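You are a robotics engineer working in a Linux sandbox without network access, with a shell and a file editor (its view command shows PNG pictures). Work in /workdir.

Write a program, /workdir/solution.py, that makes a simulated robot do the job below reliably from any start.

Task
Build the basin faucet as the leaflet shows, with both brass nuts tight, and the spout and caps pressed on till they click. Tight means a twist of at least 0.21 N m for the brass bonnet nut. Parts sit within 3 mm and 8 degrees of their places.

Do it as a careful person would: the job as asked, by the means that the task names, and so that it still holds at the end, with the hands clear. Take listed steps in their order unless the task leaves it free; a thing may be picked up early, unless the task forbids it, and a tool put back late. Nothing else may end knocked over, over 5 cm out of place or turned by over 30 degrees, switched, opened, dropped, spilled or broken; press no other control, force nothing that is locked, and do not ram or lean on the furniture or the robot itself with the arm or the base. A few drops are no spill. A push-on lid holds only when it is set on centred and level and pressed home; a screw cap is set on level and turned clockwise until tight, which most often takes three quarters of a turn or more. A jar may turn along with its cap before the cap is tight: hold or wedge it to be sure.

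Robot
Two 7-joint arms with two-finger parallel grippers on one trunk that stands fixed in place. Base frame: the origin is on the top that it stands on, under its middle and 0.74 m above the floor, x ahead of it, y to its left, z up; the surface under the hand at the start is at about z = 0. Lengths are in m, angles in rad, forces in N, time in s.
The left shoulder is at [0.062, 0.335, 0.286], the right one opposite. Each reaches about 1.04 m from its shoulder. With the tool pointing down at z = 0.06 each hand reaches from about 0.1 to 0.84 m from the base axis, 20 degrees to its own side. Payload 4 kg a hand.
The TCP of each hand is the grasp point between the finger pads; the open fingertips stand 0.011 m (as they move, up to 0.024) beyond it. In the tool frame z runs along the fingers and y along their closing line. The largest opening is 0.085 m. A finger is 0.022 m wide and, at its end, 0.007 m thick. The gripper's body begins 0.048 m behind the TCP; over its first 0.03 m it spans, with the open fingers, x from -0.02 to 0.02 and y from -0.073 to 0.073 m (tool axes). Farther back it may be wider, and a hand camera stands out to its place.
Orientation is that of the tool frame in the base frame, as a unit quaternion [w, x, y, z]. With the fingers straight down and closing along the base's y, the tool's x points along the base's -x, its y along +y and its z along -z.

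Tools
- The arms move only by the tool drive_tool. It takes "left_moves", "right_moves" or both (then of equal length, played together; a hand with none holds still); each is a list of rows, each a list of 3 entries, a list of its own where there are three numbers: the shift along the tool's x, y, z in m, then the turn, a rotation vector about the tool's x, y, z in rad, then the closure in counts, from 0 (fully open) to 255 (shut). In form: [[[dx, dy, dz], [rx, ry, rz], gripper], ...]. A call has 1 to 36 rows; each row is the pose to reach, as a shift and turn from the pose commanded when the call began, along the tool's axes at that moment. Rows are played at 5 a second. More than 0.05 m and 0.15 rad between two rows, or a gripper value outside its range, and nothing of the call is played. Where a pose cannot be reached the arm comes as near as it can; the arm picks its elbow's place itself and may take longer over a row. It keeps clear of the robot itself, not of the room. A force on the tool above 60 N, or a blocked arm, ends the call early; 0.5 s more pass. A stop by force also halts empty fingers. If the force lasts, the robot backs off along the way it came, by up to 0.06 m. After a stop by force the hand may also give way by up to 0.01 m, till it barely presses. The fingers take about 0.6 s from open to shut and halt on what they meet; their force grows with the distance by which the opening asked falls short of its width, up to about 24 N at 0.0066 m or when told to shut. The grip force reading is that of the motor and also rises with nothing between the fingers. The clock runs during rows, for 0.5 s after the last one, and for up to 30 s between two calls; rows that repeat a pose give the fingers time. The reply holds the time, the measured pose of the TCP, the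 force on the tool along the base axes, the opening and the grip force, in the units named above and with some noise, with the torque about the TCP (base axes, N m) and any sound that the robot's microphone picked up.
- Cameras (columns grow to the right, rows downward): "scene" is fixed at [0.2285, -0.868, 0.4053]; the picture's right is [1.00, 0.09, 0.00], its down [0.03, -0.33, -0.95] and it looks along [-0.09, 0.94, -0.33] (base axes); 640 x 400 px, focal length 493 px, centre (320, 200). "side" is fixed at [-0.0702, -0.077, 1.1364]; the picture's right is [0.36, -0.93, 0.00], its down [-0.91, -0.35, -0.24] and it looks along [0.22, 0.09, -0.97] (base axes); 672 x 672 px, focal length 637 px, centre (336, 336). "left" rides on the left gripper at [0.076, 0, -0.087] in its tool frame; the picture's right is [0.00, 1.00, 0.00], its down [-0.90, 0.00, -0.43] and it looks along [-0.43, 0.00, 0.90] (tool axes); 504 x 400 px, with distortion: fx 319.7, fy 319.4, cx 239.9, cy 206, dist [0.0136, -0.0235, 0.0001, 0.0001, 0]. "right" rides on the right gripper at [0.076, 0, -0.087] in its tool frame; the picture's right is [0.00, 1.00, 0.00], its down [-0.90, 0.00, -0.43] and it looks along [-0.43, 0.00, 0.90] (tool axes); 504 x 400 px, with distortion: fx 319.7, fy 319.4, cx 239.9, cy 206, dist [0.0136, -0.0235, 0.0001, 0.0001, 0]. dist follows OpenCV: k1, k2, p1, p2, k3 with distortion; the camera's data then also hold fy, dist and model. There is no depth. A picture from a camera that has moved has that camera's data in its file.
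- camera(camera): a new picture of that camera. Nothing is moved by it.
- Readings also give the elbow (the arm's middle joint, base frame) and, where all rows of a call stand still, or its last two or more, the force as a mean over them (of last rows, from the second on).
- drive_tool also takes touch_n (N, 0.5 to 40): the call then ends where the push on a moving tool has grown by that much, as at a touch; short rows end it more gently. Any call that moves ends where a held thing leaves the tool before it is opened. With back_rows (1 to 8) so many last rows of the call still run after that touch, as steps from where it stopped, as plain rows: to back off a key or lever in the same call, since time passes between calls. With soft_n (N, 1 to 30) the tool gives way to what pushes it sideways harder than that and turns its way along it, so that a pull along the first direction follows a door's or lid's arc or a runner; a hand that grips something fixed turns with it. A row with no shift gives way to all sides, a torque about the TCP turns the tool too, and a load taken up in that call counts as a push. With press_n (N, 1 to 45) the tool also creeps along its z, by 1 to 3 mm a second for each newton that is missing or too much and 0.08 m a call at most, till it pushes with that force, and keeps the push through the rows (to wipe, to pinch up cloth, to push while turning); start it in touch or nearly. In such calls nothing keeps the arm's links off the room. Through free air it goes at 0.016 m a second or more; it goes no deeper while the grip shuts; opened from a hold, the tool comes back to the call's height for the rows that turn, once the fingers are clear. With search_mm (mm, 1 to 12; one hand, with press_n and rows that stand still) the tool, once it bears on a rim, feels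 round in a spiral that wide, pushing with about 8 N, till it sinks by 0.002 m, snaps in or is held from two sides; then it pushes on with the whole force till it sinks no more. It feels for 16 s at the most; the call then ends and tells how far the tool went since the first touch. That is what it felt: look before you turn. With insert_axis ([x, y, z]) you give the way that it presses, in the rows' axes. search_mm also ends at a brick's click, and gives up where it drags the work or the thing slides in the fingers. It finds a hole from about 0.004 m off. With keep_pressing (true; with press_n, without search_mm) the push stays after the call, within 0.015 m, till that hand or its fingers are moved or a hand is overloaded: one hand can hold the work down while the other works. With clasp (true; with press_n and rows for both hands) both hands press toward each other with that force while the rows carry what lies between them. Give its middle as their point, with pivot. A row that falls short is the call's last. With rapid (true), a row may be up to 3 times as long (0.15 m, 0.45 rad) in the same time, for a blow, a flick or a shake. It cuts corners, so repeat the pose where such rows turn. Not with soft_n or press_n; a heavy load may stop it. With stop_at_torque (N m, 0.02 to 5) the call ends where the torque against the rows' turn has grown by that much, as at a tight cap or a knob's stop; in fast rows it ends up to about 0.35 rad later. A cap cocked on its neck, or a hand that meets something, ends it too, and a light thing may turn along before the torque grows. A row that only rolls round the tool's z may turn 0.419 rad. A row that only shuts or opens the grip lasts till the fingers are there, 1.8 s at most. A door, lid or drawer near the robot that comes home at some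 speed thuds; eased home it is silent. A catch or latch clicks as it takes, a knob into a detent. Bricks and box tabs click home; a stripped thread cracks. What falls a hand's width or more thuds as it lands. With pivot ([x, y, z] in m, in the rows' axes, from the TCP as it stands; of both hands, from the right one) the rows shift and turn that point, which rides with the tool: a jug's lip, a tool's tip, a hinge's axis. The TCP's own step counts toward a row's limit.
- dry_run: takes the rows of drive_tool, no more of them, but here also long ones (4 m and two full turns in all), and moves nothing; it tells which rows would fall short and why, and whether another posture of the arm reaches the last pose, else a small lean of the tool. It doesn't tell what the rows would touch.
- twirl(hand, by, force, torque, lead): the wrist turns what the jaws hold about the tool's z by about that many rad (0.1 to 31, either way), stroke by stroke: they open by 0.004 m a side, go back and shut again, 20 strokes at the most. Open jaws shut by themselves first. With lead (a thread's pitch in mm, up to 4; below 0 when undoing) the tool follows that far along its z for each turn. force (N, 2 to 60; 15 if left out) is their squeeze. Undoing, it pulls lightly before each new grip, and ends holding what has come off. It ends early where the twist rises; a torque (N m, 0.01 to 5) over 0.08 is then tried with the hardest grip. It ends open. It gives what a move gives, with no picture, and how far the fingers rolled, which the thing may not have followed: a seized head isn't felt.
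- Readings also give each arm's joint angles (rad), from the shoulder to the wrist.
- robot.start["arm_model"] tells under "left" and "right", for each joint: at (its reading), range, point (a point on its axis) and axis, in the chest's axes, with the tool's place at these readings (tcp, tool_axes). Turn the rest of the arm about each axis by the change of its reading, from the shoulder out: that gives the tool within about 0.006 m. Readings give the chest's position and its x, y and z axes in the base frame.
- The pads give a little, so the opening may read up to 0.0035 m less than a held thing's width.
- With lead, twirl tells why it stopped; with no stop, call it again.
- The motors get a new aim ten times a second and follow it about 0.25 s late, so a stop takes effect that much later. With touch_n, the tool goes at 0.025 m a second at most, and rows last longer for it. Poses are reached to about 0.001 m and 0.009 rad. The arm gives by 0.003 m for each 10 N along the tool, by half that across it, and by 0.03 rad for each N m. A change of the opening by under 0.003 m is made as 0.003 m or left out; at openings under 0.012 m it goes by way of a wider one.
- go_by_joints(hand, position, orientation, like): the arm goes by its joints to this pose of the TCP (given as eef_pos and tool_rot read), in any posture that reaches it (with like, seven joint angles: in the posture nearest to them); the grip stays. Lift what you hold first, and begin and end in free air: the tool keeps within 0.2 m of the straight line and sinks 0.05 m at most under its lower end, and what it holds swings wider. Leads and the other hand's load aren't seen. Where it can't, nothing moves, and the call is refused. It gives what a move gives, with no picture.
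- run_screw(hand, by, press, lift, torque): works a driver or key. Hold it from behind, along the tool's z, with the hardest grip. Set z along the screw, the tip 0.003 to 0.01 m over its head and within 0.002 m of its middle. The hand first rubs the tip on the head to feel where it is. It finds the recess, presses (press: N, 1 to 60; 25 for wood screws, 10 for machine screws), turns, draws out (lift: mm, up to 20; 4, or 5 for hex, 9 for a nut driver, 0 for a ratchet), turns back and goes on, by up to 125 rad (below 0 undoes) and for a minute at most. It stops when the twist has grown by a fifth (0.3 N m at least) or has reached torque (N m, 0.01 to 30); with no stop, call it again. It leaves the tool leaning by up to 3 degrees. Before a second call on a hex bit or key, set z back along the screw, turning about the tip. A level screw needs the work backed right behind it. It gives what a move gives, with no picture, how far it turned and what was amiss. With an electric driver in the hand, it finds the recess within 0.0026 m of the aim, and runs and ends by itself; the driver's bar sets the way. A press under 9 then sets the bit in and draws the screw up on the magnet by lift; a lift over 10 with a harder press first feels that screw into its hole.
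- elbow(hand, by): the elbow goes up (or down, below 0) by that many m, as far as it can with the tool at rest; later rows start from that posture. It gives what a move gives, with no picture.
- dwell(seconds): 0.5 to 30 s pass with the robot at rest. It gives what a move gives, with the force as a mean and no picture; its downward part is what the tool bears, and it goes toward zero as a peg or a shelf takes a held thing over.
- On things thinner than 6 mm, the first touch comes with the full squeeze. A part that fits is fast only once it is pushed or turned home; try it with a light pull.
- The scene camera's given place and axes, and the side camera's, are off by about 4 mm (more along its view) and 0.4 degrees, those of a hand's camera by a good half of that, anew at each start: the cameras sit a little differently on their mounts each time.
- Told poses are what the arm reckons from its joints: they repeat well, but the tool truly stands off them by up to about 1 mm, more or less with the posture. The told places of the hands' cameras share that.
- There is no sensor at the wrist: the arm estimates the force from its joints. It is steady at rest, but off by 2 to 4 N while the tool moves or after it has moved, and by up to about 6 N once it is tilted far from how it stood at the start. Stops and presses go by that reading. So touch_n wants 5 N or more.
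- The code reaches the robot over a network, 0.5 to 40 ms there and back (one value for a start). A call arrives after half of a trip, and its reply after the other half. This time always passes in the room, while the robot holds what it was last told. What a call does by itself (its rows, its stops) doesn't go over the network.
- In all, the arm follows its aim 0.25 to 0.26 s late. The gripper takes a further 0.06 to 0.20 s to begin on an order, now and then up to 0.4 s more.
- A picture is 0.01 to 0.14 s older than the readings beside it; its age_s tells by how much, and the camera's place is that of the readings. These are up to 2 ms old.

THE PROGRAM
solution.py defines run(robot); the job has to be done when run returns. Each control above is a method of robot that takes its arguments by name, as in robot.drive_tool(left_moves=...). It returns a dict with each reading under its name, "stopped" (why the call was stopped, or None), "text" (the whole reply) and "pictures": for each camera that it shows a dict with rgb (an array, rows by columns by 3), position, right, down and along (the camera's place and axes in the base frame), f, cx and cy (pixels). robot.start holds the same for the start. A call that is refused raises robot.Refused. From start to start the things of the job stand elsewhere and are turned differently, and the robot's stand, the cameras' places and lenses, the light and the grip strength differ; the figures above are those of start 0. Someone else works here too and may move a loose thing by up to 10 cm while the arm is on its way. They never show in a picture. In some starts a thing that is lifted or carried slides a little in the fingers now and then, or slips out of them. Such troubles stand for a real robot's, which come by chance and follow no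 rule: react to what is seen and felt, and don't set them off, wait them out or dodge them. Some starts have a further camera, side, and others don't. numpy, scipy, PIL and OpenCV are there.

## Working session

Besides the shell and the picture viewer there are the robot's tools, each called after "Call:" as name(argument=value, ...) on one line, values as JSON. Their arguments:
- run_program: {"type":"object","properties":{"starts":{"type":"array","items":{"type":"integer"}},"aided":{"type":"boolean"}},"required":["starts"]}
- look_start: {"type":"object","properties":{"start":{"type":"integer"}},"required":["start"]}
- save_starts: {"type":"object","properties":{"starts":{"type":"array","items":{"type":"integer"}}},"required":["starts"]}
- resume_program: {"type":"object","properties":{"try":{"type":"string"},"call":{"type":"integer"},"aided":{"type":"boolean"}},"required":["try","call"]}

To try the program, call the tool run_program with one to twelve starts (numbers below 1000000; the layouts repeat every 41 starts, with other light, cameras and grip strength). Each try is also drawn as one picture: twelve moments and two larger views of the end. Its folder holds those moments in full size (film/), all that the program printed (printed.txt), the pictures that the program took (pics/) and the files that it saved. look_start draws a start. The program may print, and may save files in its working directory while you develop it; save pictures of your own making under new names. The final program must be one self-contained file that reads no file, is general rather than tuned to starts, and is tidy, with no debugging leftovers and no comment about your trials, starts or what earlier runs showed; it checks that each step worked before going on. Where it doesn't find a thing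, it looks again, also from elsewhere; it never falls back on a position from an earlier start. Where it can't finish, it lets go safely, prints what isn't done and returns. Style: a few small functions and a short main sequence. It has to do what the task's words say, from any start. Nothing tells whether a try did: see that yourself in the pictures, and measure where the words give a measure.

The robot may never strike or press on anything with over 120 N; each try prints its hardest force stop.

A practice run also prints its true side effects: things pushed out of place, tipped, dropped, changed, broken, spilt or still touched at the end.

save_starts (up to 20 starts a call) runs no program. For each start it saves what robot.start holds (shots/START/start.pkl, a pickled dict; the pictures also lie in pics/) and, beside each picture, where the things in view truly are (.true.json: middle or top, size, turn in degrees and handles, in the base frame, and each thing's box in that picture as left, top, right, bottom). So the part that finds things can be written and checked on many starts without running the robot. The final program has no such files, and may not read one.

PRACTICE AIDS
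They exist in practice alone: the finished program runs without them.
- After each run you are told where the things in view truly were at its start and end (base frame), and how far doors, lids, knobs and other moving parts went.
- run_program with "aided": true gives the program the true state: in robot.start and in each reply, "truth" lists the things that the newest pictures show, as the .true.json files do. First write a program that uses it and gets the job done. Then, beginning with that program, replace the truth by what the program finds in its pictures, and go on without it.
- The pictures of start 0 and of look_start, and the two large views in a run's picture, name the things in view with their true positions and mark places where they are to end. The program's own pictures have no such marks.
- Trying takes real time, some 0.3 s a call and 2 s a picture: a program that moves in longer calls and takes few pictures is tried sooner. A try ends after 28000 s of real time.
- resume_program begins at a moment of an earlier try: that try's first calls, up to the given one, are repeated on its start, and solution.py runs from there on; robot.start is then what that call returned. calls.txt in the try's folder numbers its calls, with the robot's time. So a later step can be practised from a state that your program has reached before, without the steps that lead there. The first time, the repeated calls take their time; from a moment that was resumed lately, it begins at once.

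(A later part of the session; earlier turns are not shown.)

```bash
cd /workdir; ls; wc -l src/*.py; ls runs | tail -20
```

```text
dev
log.txt
out
pics
runs
shots
solution.py
src
src_v0
src_v1
src_v2
src_v3
src_v4
src_v5
src_v6
start0
tools
  207 src/a_geometry.py
  161 src/b_things.py
  155 src/c_arm.py
  225 src/d_vision.py
  161 src/e_finding.py
  278 src/f_planning.py
  111 src/g_bench.py
  372 src/h_job.py
 1670 total
025_start15
025_start16
025_start17
025_start19
025_start21
025_start22
025_start23
025_start24
026_start136
026_start137
026_start138
026_start139
026_start140
026_start141
026_start142
026_start143
026_start144
026_start145
026_start146
026_start147
```

```bash
cd /workdir; cat src/a_geometry.py src/b_things.py src/c_arm.py
```

```text
"""Builds the basin faucet as its leaflet shows.

The hand cameras find the faucet body and its parts by matching solid models to edges and
colours. Each part is looked at before the grasp, in the fingers, and in its place.
"""
import contextlib
import copy
import functools
import itertools
from dataclasses import dataclass, replace

import cv2
import numpy as np
from scipy.optimize import linear_sum_assignment
from scipy.spatial.distance import cdist
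from scipy.spatial.transform import Rotation

MM = 0.001
X, Y, Z = np.eye(3)


class Trouble(Exception):
    """A step did not work."""


class Slipped(Trouble):
    """A part has left the fingers."""


# ---------------------------------------------------------------- poses (4 x 4 matrices)

def pose(place=(0, 0, 0), turn=(0, 0, 0)):
    T = np.eye(4)
    T[:3, :3] = cv2.Rodrigues(np.asarray(turn, float))[0]
    T[:3, 3] = place
    return T


def poses(places, turns):
    T = np.tile(np.eye(4), (len(places), 1, 1))
    T[:, :3, :3], T[:, :3, 3] = Rotation.from_rotvec(turns).as_matrix(), places
    return T


def pose_of_axes(place, *axes):
    T = pose(place)
    T[:3, :3] = Rotation.from_matrix(np.column_stack(axes)).as_matrix()
    return T


def inverse(T):
    return np.linalg.inv(T)


def carry(T, points):
    return points @ T[:3, :3].T + T[:3, 3]


def shifted(T, by):
    return pose(by) @ T


def nudged(T, change, about=None):
    """T shifted by change[:3] and turned by change[3:] about a point or its own origin, in outer axes."""
    about = T[:3, 3] if about is None else about
    return pose(about + change[:3], change[3:]) @ shifted(T, -about)


def turn_of(T):
    return Rotation.from_matrix(T[:3, :3]).as_rotvec()


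def unit(v):
    return v / np.maximum(np.linalg.norm(v, axis=-1, keepdims=True), 1e-12)


def bearing(v):
    return np.arctan2(v[1], v[0])


def angle_between(a, b):
    return np.arccos(np.clip(unit(a) @ unit(b), -1, 1))


def tilt_of(T):
    """Degrees between the z axis of a pose and the upright."""
    return np.degrees(angle_between(T[:3, 2], Z))


def wrapped(angle, period=2 * np.pi):
    return (angle + period / 2) % period - period / 2


def apart(a, b):
    """Level distance between two poses."""
    return np.linalg.norm(a[:2, 3] - b[:2, 3])


def alike(a, b, distance, angle):
    return np.linalg.norm((a - b)[:3, 3]) < distance and np.linalg.norm(turn_of(inverse(a) @ b)) < angle


# ---------------------------------------------------------------- solid models (given in mm)

def line_points(a, b, step):
    n = int(np.clip(np.linalg.norm(b - a) / step, 1, 40))
    return a + (b - a) * ((np.arange(n) + 0.5) / n)[:, None], np.tile(unit(b - a), (n, 1))


def ring_points(radius, height, step):
    a = np.linspace(0, 2 * np.pi, int(np.clip(2 * np.pi * radius / step, 8, 64)), endpoint=False)
    return (np.column_stack([radius * np.cos(a), radius * np.sin(a), np.full_like(a, height)]),
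            np.column_stack([-np.sin(a), np.cos(a), 0 * a]))


class Turned:
    """A solid of revolution with (radius, height) corners from its foot up, and a bore with a radius or corners."""

    def __init__(self, paint, corners, bore=0.0, place=(0, 0, 0), turn=(0, 0, 0)):
        self.paint, self.corners = paint, np.array(corners) * MM
        self.bore = np.array(bore if np.ndim(bore) else [(bore, corners[0][1]), (bore, corners[-1][1])]) * MM
        self.frame = pose(np.array(place) * MM, turn)

    def holds(self, p, slack):
        r, z, (radii, heights) = np.hypot(p[..., 0], p[..., 1]), p[..., 2], self.corners.T
        bore = np.interp(z, *self.bore.T[::-1])
        return ((z > heights[0] - slack) & (z < heights[-1] + slack)
                & (r < np.interp(z, heights, radii) + slack) & (r >= bore - slack * (bore > 0)))

    def edges(self, eye, step):
        lines = [ring_points(r, z, step) for r, z in (*self.corners, *self.bore) if r]
        for (r0, z0), (r1, z1) in zip(self.corners, self.corners[1:]):
            grazing = (r0 + (eye[2] - z0) * (r1 - r0) / (z1 - z0)) / (np.hypot(*eye[:2]) + 1e-9)
            if abs(grazing) < 1 and z1 - z0 > step:
                for a in bearing(eye) + np.array([-1, 1]) * np.arccos(grazing):
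                    out = np.array([np.cos(a), np.sin(a), 0])
                    lines.append(line_points(r0 * out + z0 * Z, r1 * out + z1 * Z, step))
        return lines

    def skin(self, step):
        path = np.vstack([self.bore[0], self.corners, self.bore[-1]])
        for a, b in zip(path, path[1:]):
            for (r, z), (dr, dz) in zip(*line_points(a, b, step)):
                points, ways = ring_points(r, z, step)
                yield points, np.cross(ways, Z) * dz - Z * dr


class Block:
    """A box of the given length and width, between two heights."""

    def __init__(self, paint, length, width, foot, top, place=(0, 0)):
        self.paint = paint
        self.half = np.array([length, width, top - foot]) * MM / 2
        self.frame = pose(np.array([*place, (foot + top) / 2]) * MM)
        self.vertices = np.array(list(itertools.product((-1, 1), repeat=3))) * self.half

    def holds(self, p, slack):
        return (np.abs(p) < self.half + slack).all(axis=-1)

    def edges(self, eye, step):
        return [line_points(a, b, step) for a, b in itertools.combinations(self.vertices, 2) if (a != b).sum() == 1]

    def skin(self, step):
        grids = [line_points(np.array([-h]), np.array([h]), step)[0][:, 0] for h in self.half]
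        for k, sign in itertools.product(range(3), (-1, 1)):
            face = np.meshgrid(*grids[:k], sign * self.half[k], *grids[k + 1:])
            yield np.stack(face, axis=-1).reshape(-1, 3), np.tile(sign * np.eye(3)[k], (face[0].size, 1))


def placed(shape, T):
    solids = [copy.copy(s) for s in shape]
    for s in solids:
        s.frame = T @ s.frame
    return solids


def inside(shape, points, slack=0.0):
    return np.any([s.holds(carry(inverse(s.frame), points), slack) for s in shape], axis=0)


def in_sight(shape, points, eye):
    along = np.geomspace(0.7 * MM, 0.12, 26)[:, None, None]
    return ~inside(shape, points + along * unit(eye - points), -0.15 * MM).any(axis=0)


def edges_of(shape, eye, step):
    """Points on the edges of a shape as seen from eye, and the edges' directions there."""
    lines = [(carry(s.frame, points), ways @ s.frame[:3, :3].T)
             for s in shape for points, ways in s.edges(carry(inverse(s.frame), eye), step)]
    return map(np.vstack, zip(*lines))


def hull_of(shape):
    """Points on the edges of a shape, which span it."""
    return next(edges_of(shape, 9 * Z, 2 * MM))


def middle_of(shape):
    points = hull_of(shape)
    return (points.min(axis=0) + points.max(axis=0)) / 2


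def skin_of(shape, step):
    """Points all over a shape, with their normals and paints."""
    patches = [(carry(s.frame, points), normals @ s.frame[:3, :3].T, [s.paint] * len(points))
               for s in shape for points, normals in s.skin(step)]
    return map(np.concatenate, zip(*patches))


# ---------------------------------------------------------------- the things (in mm)

HOT, COLD, POST, TUBE = (0, -80), (0, 80), (0, 0), (-39.2, 0)  # on the body, whose x points to the front
DOTS = [Turned(paint, [(6.95, 30.5), (6.95, 30.6)], 0, (-37, y, 0)) for paint, y in (("red", -80), ("blue", 80))]
VALVES = [Turned("brass", [(12.7, 30), (12.7, 56.5)], 10.5, (*spot, 0)) for spot in (HOT, COLD)]
BODY = [Block("black", 106.5, 259.2, 0, 17.55, (-8.5, 0)), Block("chrome", 80.4, 222.1, 17.55, 29.15, (-9.45, 0)),
        *(Block("chrome", 22.55, 21.7, 0, 2.9, (-7.8, y)) for y in (-140.5, 140.5)),
        Turned("brass", [(8.3, 30), (8.3, 67.9)]), Turned("chrome", [(6, 30), (6, 52)], 4.4, (*TUBE, 0)),
        *VALVES, *DOTS]
SIDEWAYS = [(0, np.pi / 2, 0), (0, -np.pi / 2, 0), (np.pi / 2, 0, 0), (-np.pi / 2, 0, 0)]
ROUND, SQUARE, DIAGONAL = range(0, 360, 15), range(0, 360, 90), range(45, 360, 90)


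@dataclass(frozen=True)
class Hold:
    """How the pads pinch a part about a point on the axis of one of its solids."""
    width: float
    height: float  # of that point along the axis
    depth: float  # of the fingertips past that point
    spins: range = ROUND  # degrees about the axis
    squeeze: float = 4.5  # by which the fingers are told to shut past the width
    solid: int = 0
    spare: float = 11  # by which they are opened past it
    aside: float = 0  # of the pads' middle from that point
    endwise: bool = False  # whether they shut along the axis

    def pinch(self, kind, T):
        """The pose of the pinched point on a part at T; the pads shut across its z."""
        return T @ kind.shape[self.solid].frame @ pose(self.height * MM * Z, self.endwise * np.pi / 2 * X)

    @property
    def wide_open(self):
        return (self.width + self.spare) * MM


@dataclass(eq=False)
class Kind:
    """A kind of thing: how it looks and rests, how it is held, and how it goes onto the body."""
    name: str
    shape: list
    tilts: tuple = (0,)  # degrees at which it can rest, first as it is laid out
    yaws: range = range(1)  # degrees at which it looks different when it stands
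    holds: tuple = ()  # the first is for fitting it, and the last is the least sure
    entry: float = 0  # height of its foot where it begins to go in,
    release: float = 0  # where it is let go,
    home: float = 0  # and where it ends
    short: float = 6  # by which it may seem to stop short of where it is let go
    slant: int = 24  # most degrees between its axis and the fingers as it goes in

    def awkward_holds(self):
        """Holds for a tight spot: with the edges of the pads, and from end to end."""
        length = hull_of(self.shape)[:, 2].max() / MM
        ends = [Hold(length, length / 2, 4, range(0, 360, 180), endwise=True)] if length < 50 else []
        return ends + [replace(hold, aside=8, spare=6) for hold in (*self.holds, *ends)]


def cartridge(paint):
    shape = [Turned(paint, [(9.6, 0), (9.6, 18)]), Turned("brass", [(12.3, 18), (12.3, 21.5)]),
             Turned(paint, [(7.8, 21.5), (7.8, 32)]), Block("brass", 7.9, 7.9, 32, 54),
             Turned("brass", [(2.9, 54), (2.9, 62)])]
    return Kind(paint + " cartridge", shape, (0, 103), holds=(Hold(7.9, 44, 8, SQUARE, 8), Hold(19.2, 3, 6)),
                entry=56, release=38, home=38, short=2, slant=8)


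def cap(paint):
    shape = [Turned("chrome", [(10.45, 0), (10.45, 9.8)]), Turned(paint, [(10.45, 9.8), (8.6, 13)])]
    return Kind(paint + " cap", shape, (0, 90, 180), holds=(Hold(20.9, 9, 7),), entry=100, release=92, home=92)


CARTRIDGES, CAPS = [cartridge("red"), cartridge("blue")], [cap("red"), cap("blue")]
SEAT = Kind("seat", [Turned("black", [(9.5, 0), (9.5, 8)], 3.7)], (0, 90),
            holds=(Hold(19, 8, 4.2),), entry=56.9, release=53.4, home=30, short=0.85, slant=0)
NUT = Kind("nut", [Turned("brass", [(16.45, 0), (16.45, 16.4), (15, 18)],
                          [(13.7, 0), (13.7, 15), (8.4, 15.1), (8.4, 18)])],
           (0, 90, 180), holds=(Hold(32.9, 13, 10),), entry=100, release=50, home=46, short=2)
COVER = Kind("cover", [Turned("chrome", [(22.8, 0), (22.8, 9.1), (20.9, 12.3), (20.9, 33.3), (13.85, 42)], 8.75)],
             (0, 94.5, 180), holds=(Hold(41.8, 29, 14), Hold(45.6, 5, 10)), entry=100, release=30, home=30)
BUSHING = Kind("bushing", [Turned("white", [(13, 0), (13, 10)], 9)], (0, 90),
               holds=(Hold(26, 7, 5),), entry=69, release=30, home=30)
COLLAR = Kind("collar", [Turned("chrome", [(22, 0), (22, 9), (16.1, 14)], 9.1)], (0, 90, 180),
              holds=(Hold(44, 7, 5),), entry=69, release=30, home=30, short=3)
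SPOUT = Kind("spout", [Turned("chrome", [(15, 0), (14.9, 80), (12.4, 84)]),
                       Turned("chrome", [(9, 13), (9, 101)], 0, (0, 0, 64.8), (0, 1.471, 0)),
                       Turned("chrome", [(11.35, 49.9), (11.35, 60.8), (9, 60.9), (9, 73)], 0, (104.2, 0, 0))],
             (90, -90), holds=(Hold(30, 64, 10, range(1), 8), Hold(30, 34, 10, ROUND, 8), Hold(30, 40, 7, ROUND, 8),
                               Hold(18, 34, 6, ROUND, 8, 1), Hold(18, 58, 6, ROUND, 8, 1)),
             entry=69, release=48, home=44, slant=16)
HANDLE = Kind("handle", [Turned("chrome", [(9.9, 0), (9.9, 20)], 5),
                         *(Turned(paint, corners, 0, (0, 0, 12), turn) for turn in SIDEWAYS for paint, corners in (
                             ("chrome", [(3.1, 9.9), (3.1, 20)]),
                             ("white", [(3.6, 20), (5.2, 22), (5.2, 27.5), (3.6, 29.5)])))],
              (0, 180), ROUND[:6], (Hold(30.5, 12, 9, DIAGONAL), Hold(59, 14, 8, SQUARE)),
              entry=100, release=72, home=72, slant=16)
KNOB = Kind("knob", [Turned("chrome", [(4, 96.4), (7.05, 99.6), (7.05, 110.7), (4.85, 113)])])
ROD = Kind("rod", [Turned("chrome", [(2.45, 0), (2.45, 96.4)]), *KNOB.shape], (87.5,),
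           holds=(Hold(14.1, 105, 8, ROUND, 8, spare=21), Hold(4.9, 70, 4, ROUND, 8)),
           entry=52.5, release=30, home=30, slant=48)
RACK = Kind("rack", [Block("brass", 181, 44, 0, 16, (60, 0)), Turned("brass", [(7.5, 16), (7.5, 29.5)]),
                     *(Turned("black", [(10.5, 16), (10.5, 16.3)], 0, (x, 0, 0)) for x in (60, 120))],
            yaws=range(0, 360, 10))
STAND = Kind("stand", [Block("brass", 140, 51, 0, 8.7), Block("brass", 16, 16, 8.7, 71, (-21, 0)),
                       Turned("brass", [(7.2, 8.7), (7.2, 30.6)], 0, (48, 0, 0))], yaws=ROUND)
IN_RACK = pose(5 * MM * Z)  # where the rod stands
STEPS = [*((kind, valve) for kinds in ([SEAT] * 2, CARTRIDGES, [NUT] * 2, [COVER] * 2)
           for kind, valve in zip(kinds, (HOT, COLD))),
         (BUSHING, POST), (COLLAR, POST), (SPOUT, POST), (HANDLE, HOT), (HANDLE, COLD),
         *zip(CAPS, (HOT, COLD)), (ROD, TUBE)]


@dataclass(eq=False)
class Part:
    kind: Kind
    pose: np.ndarray
    mark: float = 0  # how well it fits the pictures
    fast: bool = True  # False while it still has to be screwed tight, pressed home or stood upright

    @property
    def solids(self):
        return placed(self.kind.shape, self.pose)


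def grounded(kind, T):
    """T raised or lowered till the thing touches the table."""
    return shifted(T, -hull_of(placed(kind.shape, T))[:, 2].min() * Z)


def settled(kind, T):
    """The pose in which a thing comes to rest that is let go at T."""
    tipping = min(np.abs(kind.tilts) - tilt_of(T), key=abs)
    turn = np.radians(tipping) * unit(np.cross(Z, T[:3, 2]))
    return grounded(kind, nudged(T, np.array([0, 0, 0, *turn]), middle_of(placed(kind.shape, T))))


POLE = [Turned("", [(50, 0), (50, 150)]), Turned("", [(25, 150), (25, 1200)], 0, (-20, -10, 0))]
FULL_OPENING = 0.0852
HAND = [Block("", 42, 90, -80, -48), Turned("", [(46, -290), (46, -80)]), Block("", 40, 40, -107, -67, (76, 0)),
        Block("", 50, 100, -165, -115, (55, 0)), Block("", 25, 40, -105, -70, (-58, 0))]


def fingertip(opening):
    """How far the fingertips stand beyond the TCP."""
    return np.interp(opening / MM, [11.2, 25.2, 45.2, 65.2, 85.2], [24.45, 24.05, 21.95, 17.8, 11]) * MM


def fingers(opening):
    w, tip = opening / MM / 2, fingertip(opening) / MM
    return [Block("", length, outer - inner, foot, top, (0, side * (inner + outer) / 2))
            for side in (-1, 1) for length, inner, outer, foot, top in (
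                (22, w, w + 7, tip - 37.5, tip), (15, w + 7, w + 10, tip - 45, tip - 8),
                (15, w + 10, w + 14, tip - 45, tip - 24), (27, w + 2, w + 28, tip - 70, tip - 43),
                (27, w + 10, 58 + w / 2.8, -66, tip - 58))]


def pad_marks(opening):
    """The light face and the far edge of each pad, which a hand's camera always sees."""
    w, tip = opening / MM / 2, fingertip(opening) / MM
    return [mark for side in (-1, 1) for mark in (
        Block("chrome", 0.01, 5.06, tip - 37.9, tip - 4.1, (10.95, side * (w + 4.02))),
        Block("black", 0.01, 0.01, tip - 34, tip - 6, (-11, side * w)))]


# ---------------------------------------------------------------- arms

class Arm:
    """One arm with its gripper and its camera."""

    def __init__(self, robot, side):
        self.robot, self.side, self.closure, self.clicked, self.stopped = robot, side, 0, False, ""
        self.load = None  # the part in the fingers, with its pose in the tool frame
        self.up = -Z  # the way up along the pads, in the tool frame, when the load was last measured
        self.hold = None  # how the fingers go for a part, till they let go
        start, model = robot.start, robot.start["arm_model"][side]
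        chest = pose_of_axes(start["chest position"], *start["chest axes"])
        self.at, self.limits = np.array(model["at"]), np.array(model["range"])
        self.pivots = carry(chest, np.array(model["point"]))
        self.axes = unit(np.array(model["axis"])) @ chest[:3, :3].T
        self.tool_at = chest @ pose_of_axes(model["tcp"], *model["tool_axes"])
        self.upright, joints = self.chain(np.zeros(7))
        self.shoulder = np.array([*joints[0, :2], joints[1, 2]])
        self.lengths = np.diff([*joints[1::2, 2], self.upright[2, 3]])
        self.signs = np.array([np.sign((turn_of(self.chain(step)[0] @ inverse(self.upright))).sum())
                               for step in 0.1 * np.eye(7)])
        self.mirror = np.array([1, np.sign(self.shoulder[1]), 1])
        self.rest = self.chain(np.array([-0.15 * self.mirror[1], -0.1, 0, 0.7, 0, 1.1, 0]) * self.signs)[0]
        self.foot = [Turned("", [(50, 0), (50, 350)], 0, self.shoulder * (1, 1, 0) / MM)]
        self.column = [Turned("", [(50, -120), (100, -70), (100, 500)], 0, self.shoulder / MM)]  # for hands to shun
        self.read(start)
        self.aim = self.tool  # the pose last commanded
        self.mount = inverse(self.tool) @ camera_pose(start["pictures"][side])
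        self.table_tint = np.array([-0.14, -0.19, 4.9], np.float32)

    def read(self, reply):
        w, x, y, z = reply[self.side + "_tool_rot"]
        self.tool = pose(reply[self.side + "_eef_pos"], Rotation.from_quat([x, y, z, w]).as_rotvec())
        self.angles = np.array(reply[self.side + "_joint angles"])
        self.opening = reply[self.side + "_opening"]

    def call(self, control, aim, **arguments):
        """Calls a control that is to take the hand to aim; tells whether something stopped it."""
        reply = control(**arguments)
        self.read(reply)
        self.stopped = stopped = reply["stopped"] or ""
        self.aim = aim if alike(self.tool, aim, 1.3 * MM, 0.02) and not stopped else self.tool
        self.clicked |= "heard: snap" in reply["text"]
        if self.load and self.opening / MM < max(self.hold.width - self.hold.squeeze, 1.5) + 1:
            self.lose_load()
        return stopped and "left the tool" not in stopped

    def lose_load(self):
        load, self.load = self.load, None
        raise Slipped(f"the fingers don't hold the {load.kind.name}")

    def expect(self, tool, distance=3.5 * MM):
        if not alike(self.tool, tool, distance, 0.05):
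            raise Trouble(f"the {self.side} hand stopped short")

    def chain(self, angles):
        """The tool's pose and the places of the joints."""
        T, joints = np.eye(4), []
        for pivot, axis, angle in zip(self.pivots, self.axes, angles - self.at):
            joints.append(carry(T, pivot))
            T = T @ pose(pivot, axis * angle) @ pose(-pivot)
        return T @ self.tool_at, np.array(joints)

    def posture(self, tool):
        """Joint angles within their ranges that give this pose, or None."""
        angles = self.solve(tool)
        return angles if angles is not None and self.leeway(angles) > 0.04 else None

    def posture_near(self, tool):
        """The joint angles after a short straight move to this pose, or None."""
        before, after = self.solve(self.aim), self.solve(tool)
        if before is not None and after is not None:
            angles = self.angles + wrapped(after - before)
            return angles if self.leeway(angles) > 0 else None

    def solve(self, tool):
        """Joint angles with the elbow on top that give this pose, or None."""
        upper, lower, hand = self.lengths
        wrist = tool[:3, 3] - hand * tool[:3, 2] - self.shoulder
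        aside = self.upright[1, 3] - self.shoulder[1]
        out = np.sqrt(max(wrist[:2] @ wrist[:2] - aside ** 2, 1e-6))
        cosine = (out ** 2 + wrist[2] ** 2 - upper ** 2 - lower ** 2) / (2 * upper * lower)
        if abs(cosine) > 0.98:
            return None
        heading, bend = bearing(wrist) - np.arctan2(aside, out), np.arccos(cosine)
        lean = np.arctan2(out, wrist[2]) - np.arctan2(lower * np.sin(bend), upper + lower * np.cos(bend))
        R = (inverse(pose(turn=heading * Z) @ pose(turn=(lean + bend) * Y)) @ tool)[:3, :3] @ self.upright[:3, :3].T
        roll, pitch, spin = bearing(R[:, 2]), np.arccos(np.clip(R[2, 2], -1, 1)), np.arctan2(R[2, 1], -R[2, 0])
        if abs(roll) > 2:
            roll, pitch, spin = roll + np.pi, -pitch, spin + np.pi
        return wrapped(np.array([heading, lean, 0, bend, roll, pitch, spin])) * self.signs

    def leeway(self, angles):
        return np.minimum(angles - self.limits[:, 0], self.limits[:, 1] - angles).min()

    def swing(self, tool, angles):
        """Goes to a pose by the joints, in halves where that way is much bowed, and straight where it is refused."""
        half = (self.angles + angles) / 2
        halfway = self.chain(half)[0]
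        if np.linalg.norm((halfway - (self.tool + tool) / 2)[:3, 3]) < 0.14:
            x, y, z, w = Rotation.from_matrix(tool[:3, :3]).as_quat()
            with contextlib.suppress(self.robot.Refused):
                self.call(self.robot.go_by_joints, tool, hand=self.side, position=tool[:3, 3].tolist(),
                          orientation=[w, x, y, z], like=angles.tolist())
                return self.expect(tool, 12 * MM)
        if abs(angles - half).max() < 0.15:
            return self.reach(tool)
        self.swing(halfway, half)
        self.swing(tool, angles)

    def move(self, tool, step=0.03, rows=1, **options):
        """Goes straight toward a pose, by so many m a row."""
        change = inverse(self.aim) @ tool
        shift, turn = change[:3, 3], turn_of(change)
        count = min(int(max(np.linalg.norm(shift) / step, np.linalg.norm(turn) / 0.12)) + rows, 36)
        moves = [[(shift * k).tolist(), (turn * k).tolist(), self.closure] for k in np.arange(1, count + 1) / count]
        return self.call(self.robot.drive_tool, tool, **{self.side + "_moves": moves}, **options)

    def stay(self, rows, **options):
        return self.move(self.aim, rows=rows, **options)

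    def reach(self, tool, **options):
        """Goes straight to a pose, and makes sure that it got there."""
        for _ in range(2):
            if alike(self.aim, tool, 0.05 * MM, 0.001) or self.move(tool, **options):
                break
        self.expect(tool)

    def centre_load(self, goal):
        """Creeps till the held part stands right over the goal."""
        for _ in range(5):
            if apart(self.tool @ self.load.pose, goal) > 0.2 * MM:
                self.move(shifted(self.aim, (goal - self.tool @ self.load.pose)[:3, 3] * (0.8, 0.8, 0)), rows=2)

    def pushing(self, force):
        """The options of a move that pushes straight down."""
        return {"press_n": force, "insert_axis": (-self.tool[2, :3]).tolist()}

    def set_fingers(self, opening):
        closure, self.closure = self.closure, int(np.clip(round((FULL_OPENING - opening) * 3000), 0, 255))
        if closure != self.closure:
            self.stay(1)
            self.stay(2)

    def look(self):
        self.call(self.robot.dwell, self.aim, seconds=0.5)
        return View(self.robot.camera(camera=self.side)["pictures"][self.side], self.tool, self)

    def aimed(self, eye, target, right):
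        """The pose of the tool in which its camera looks from eye at target."""
        along = unit(np.subtract(target, eye))
        down = unit(np.cross(along, right))
        return pose_of_axes(eye, np.cross(down, along), down, along) @ inverse(self.mount)
```

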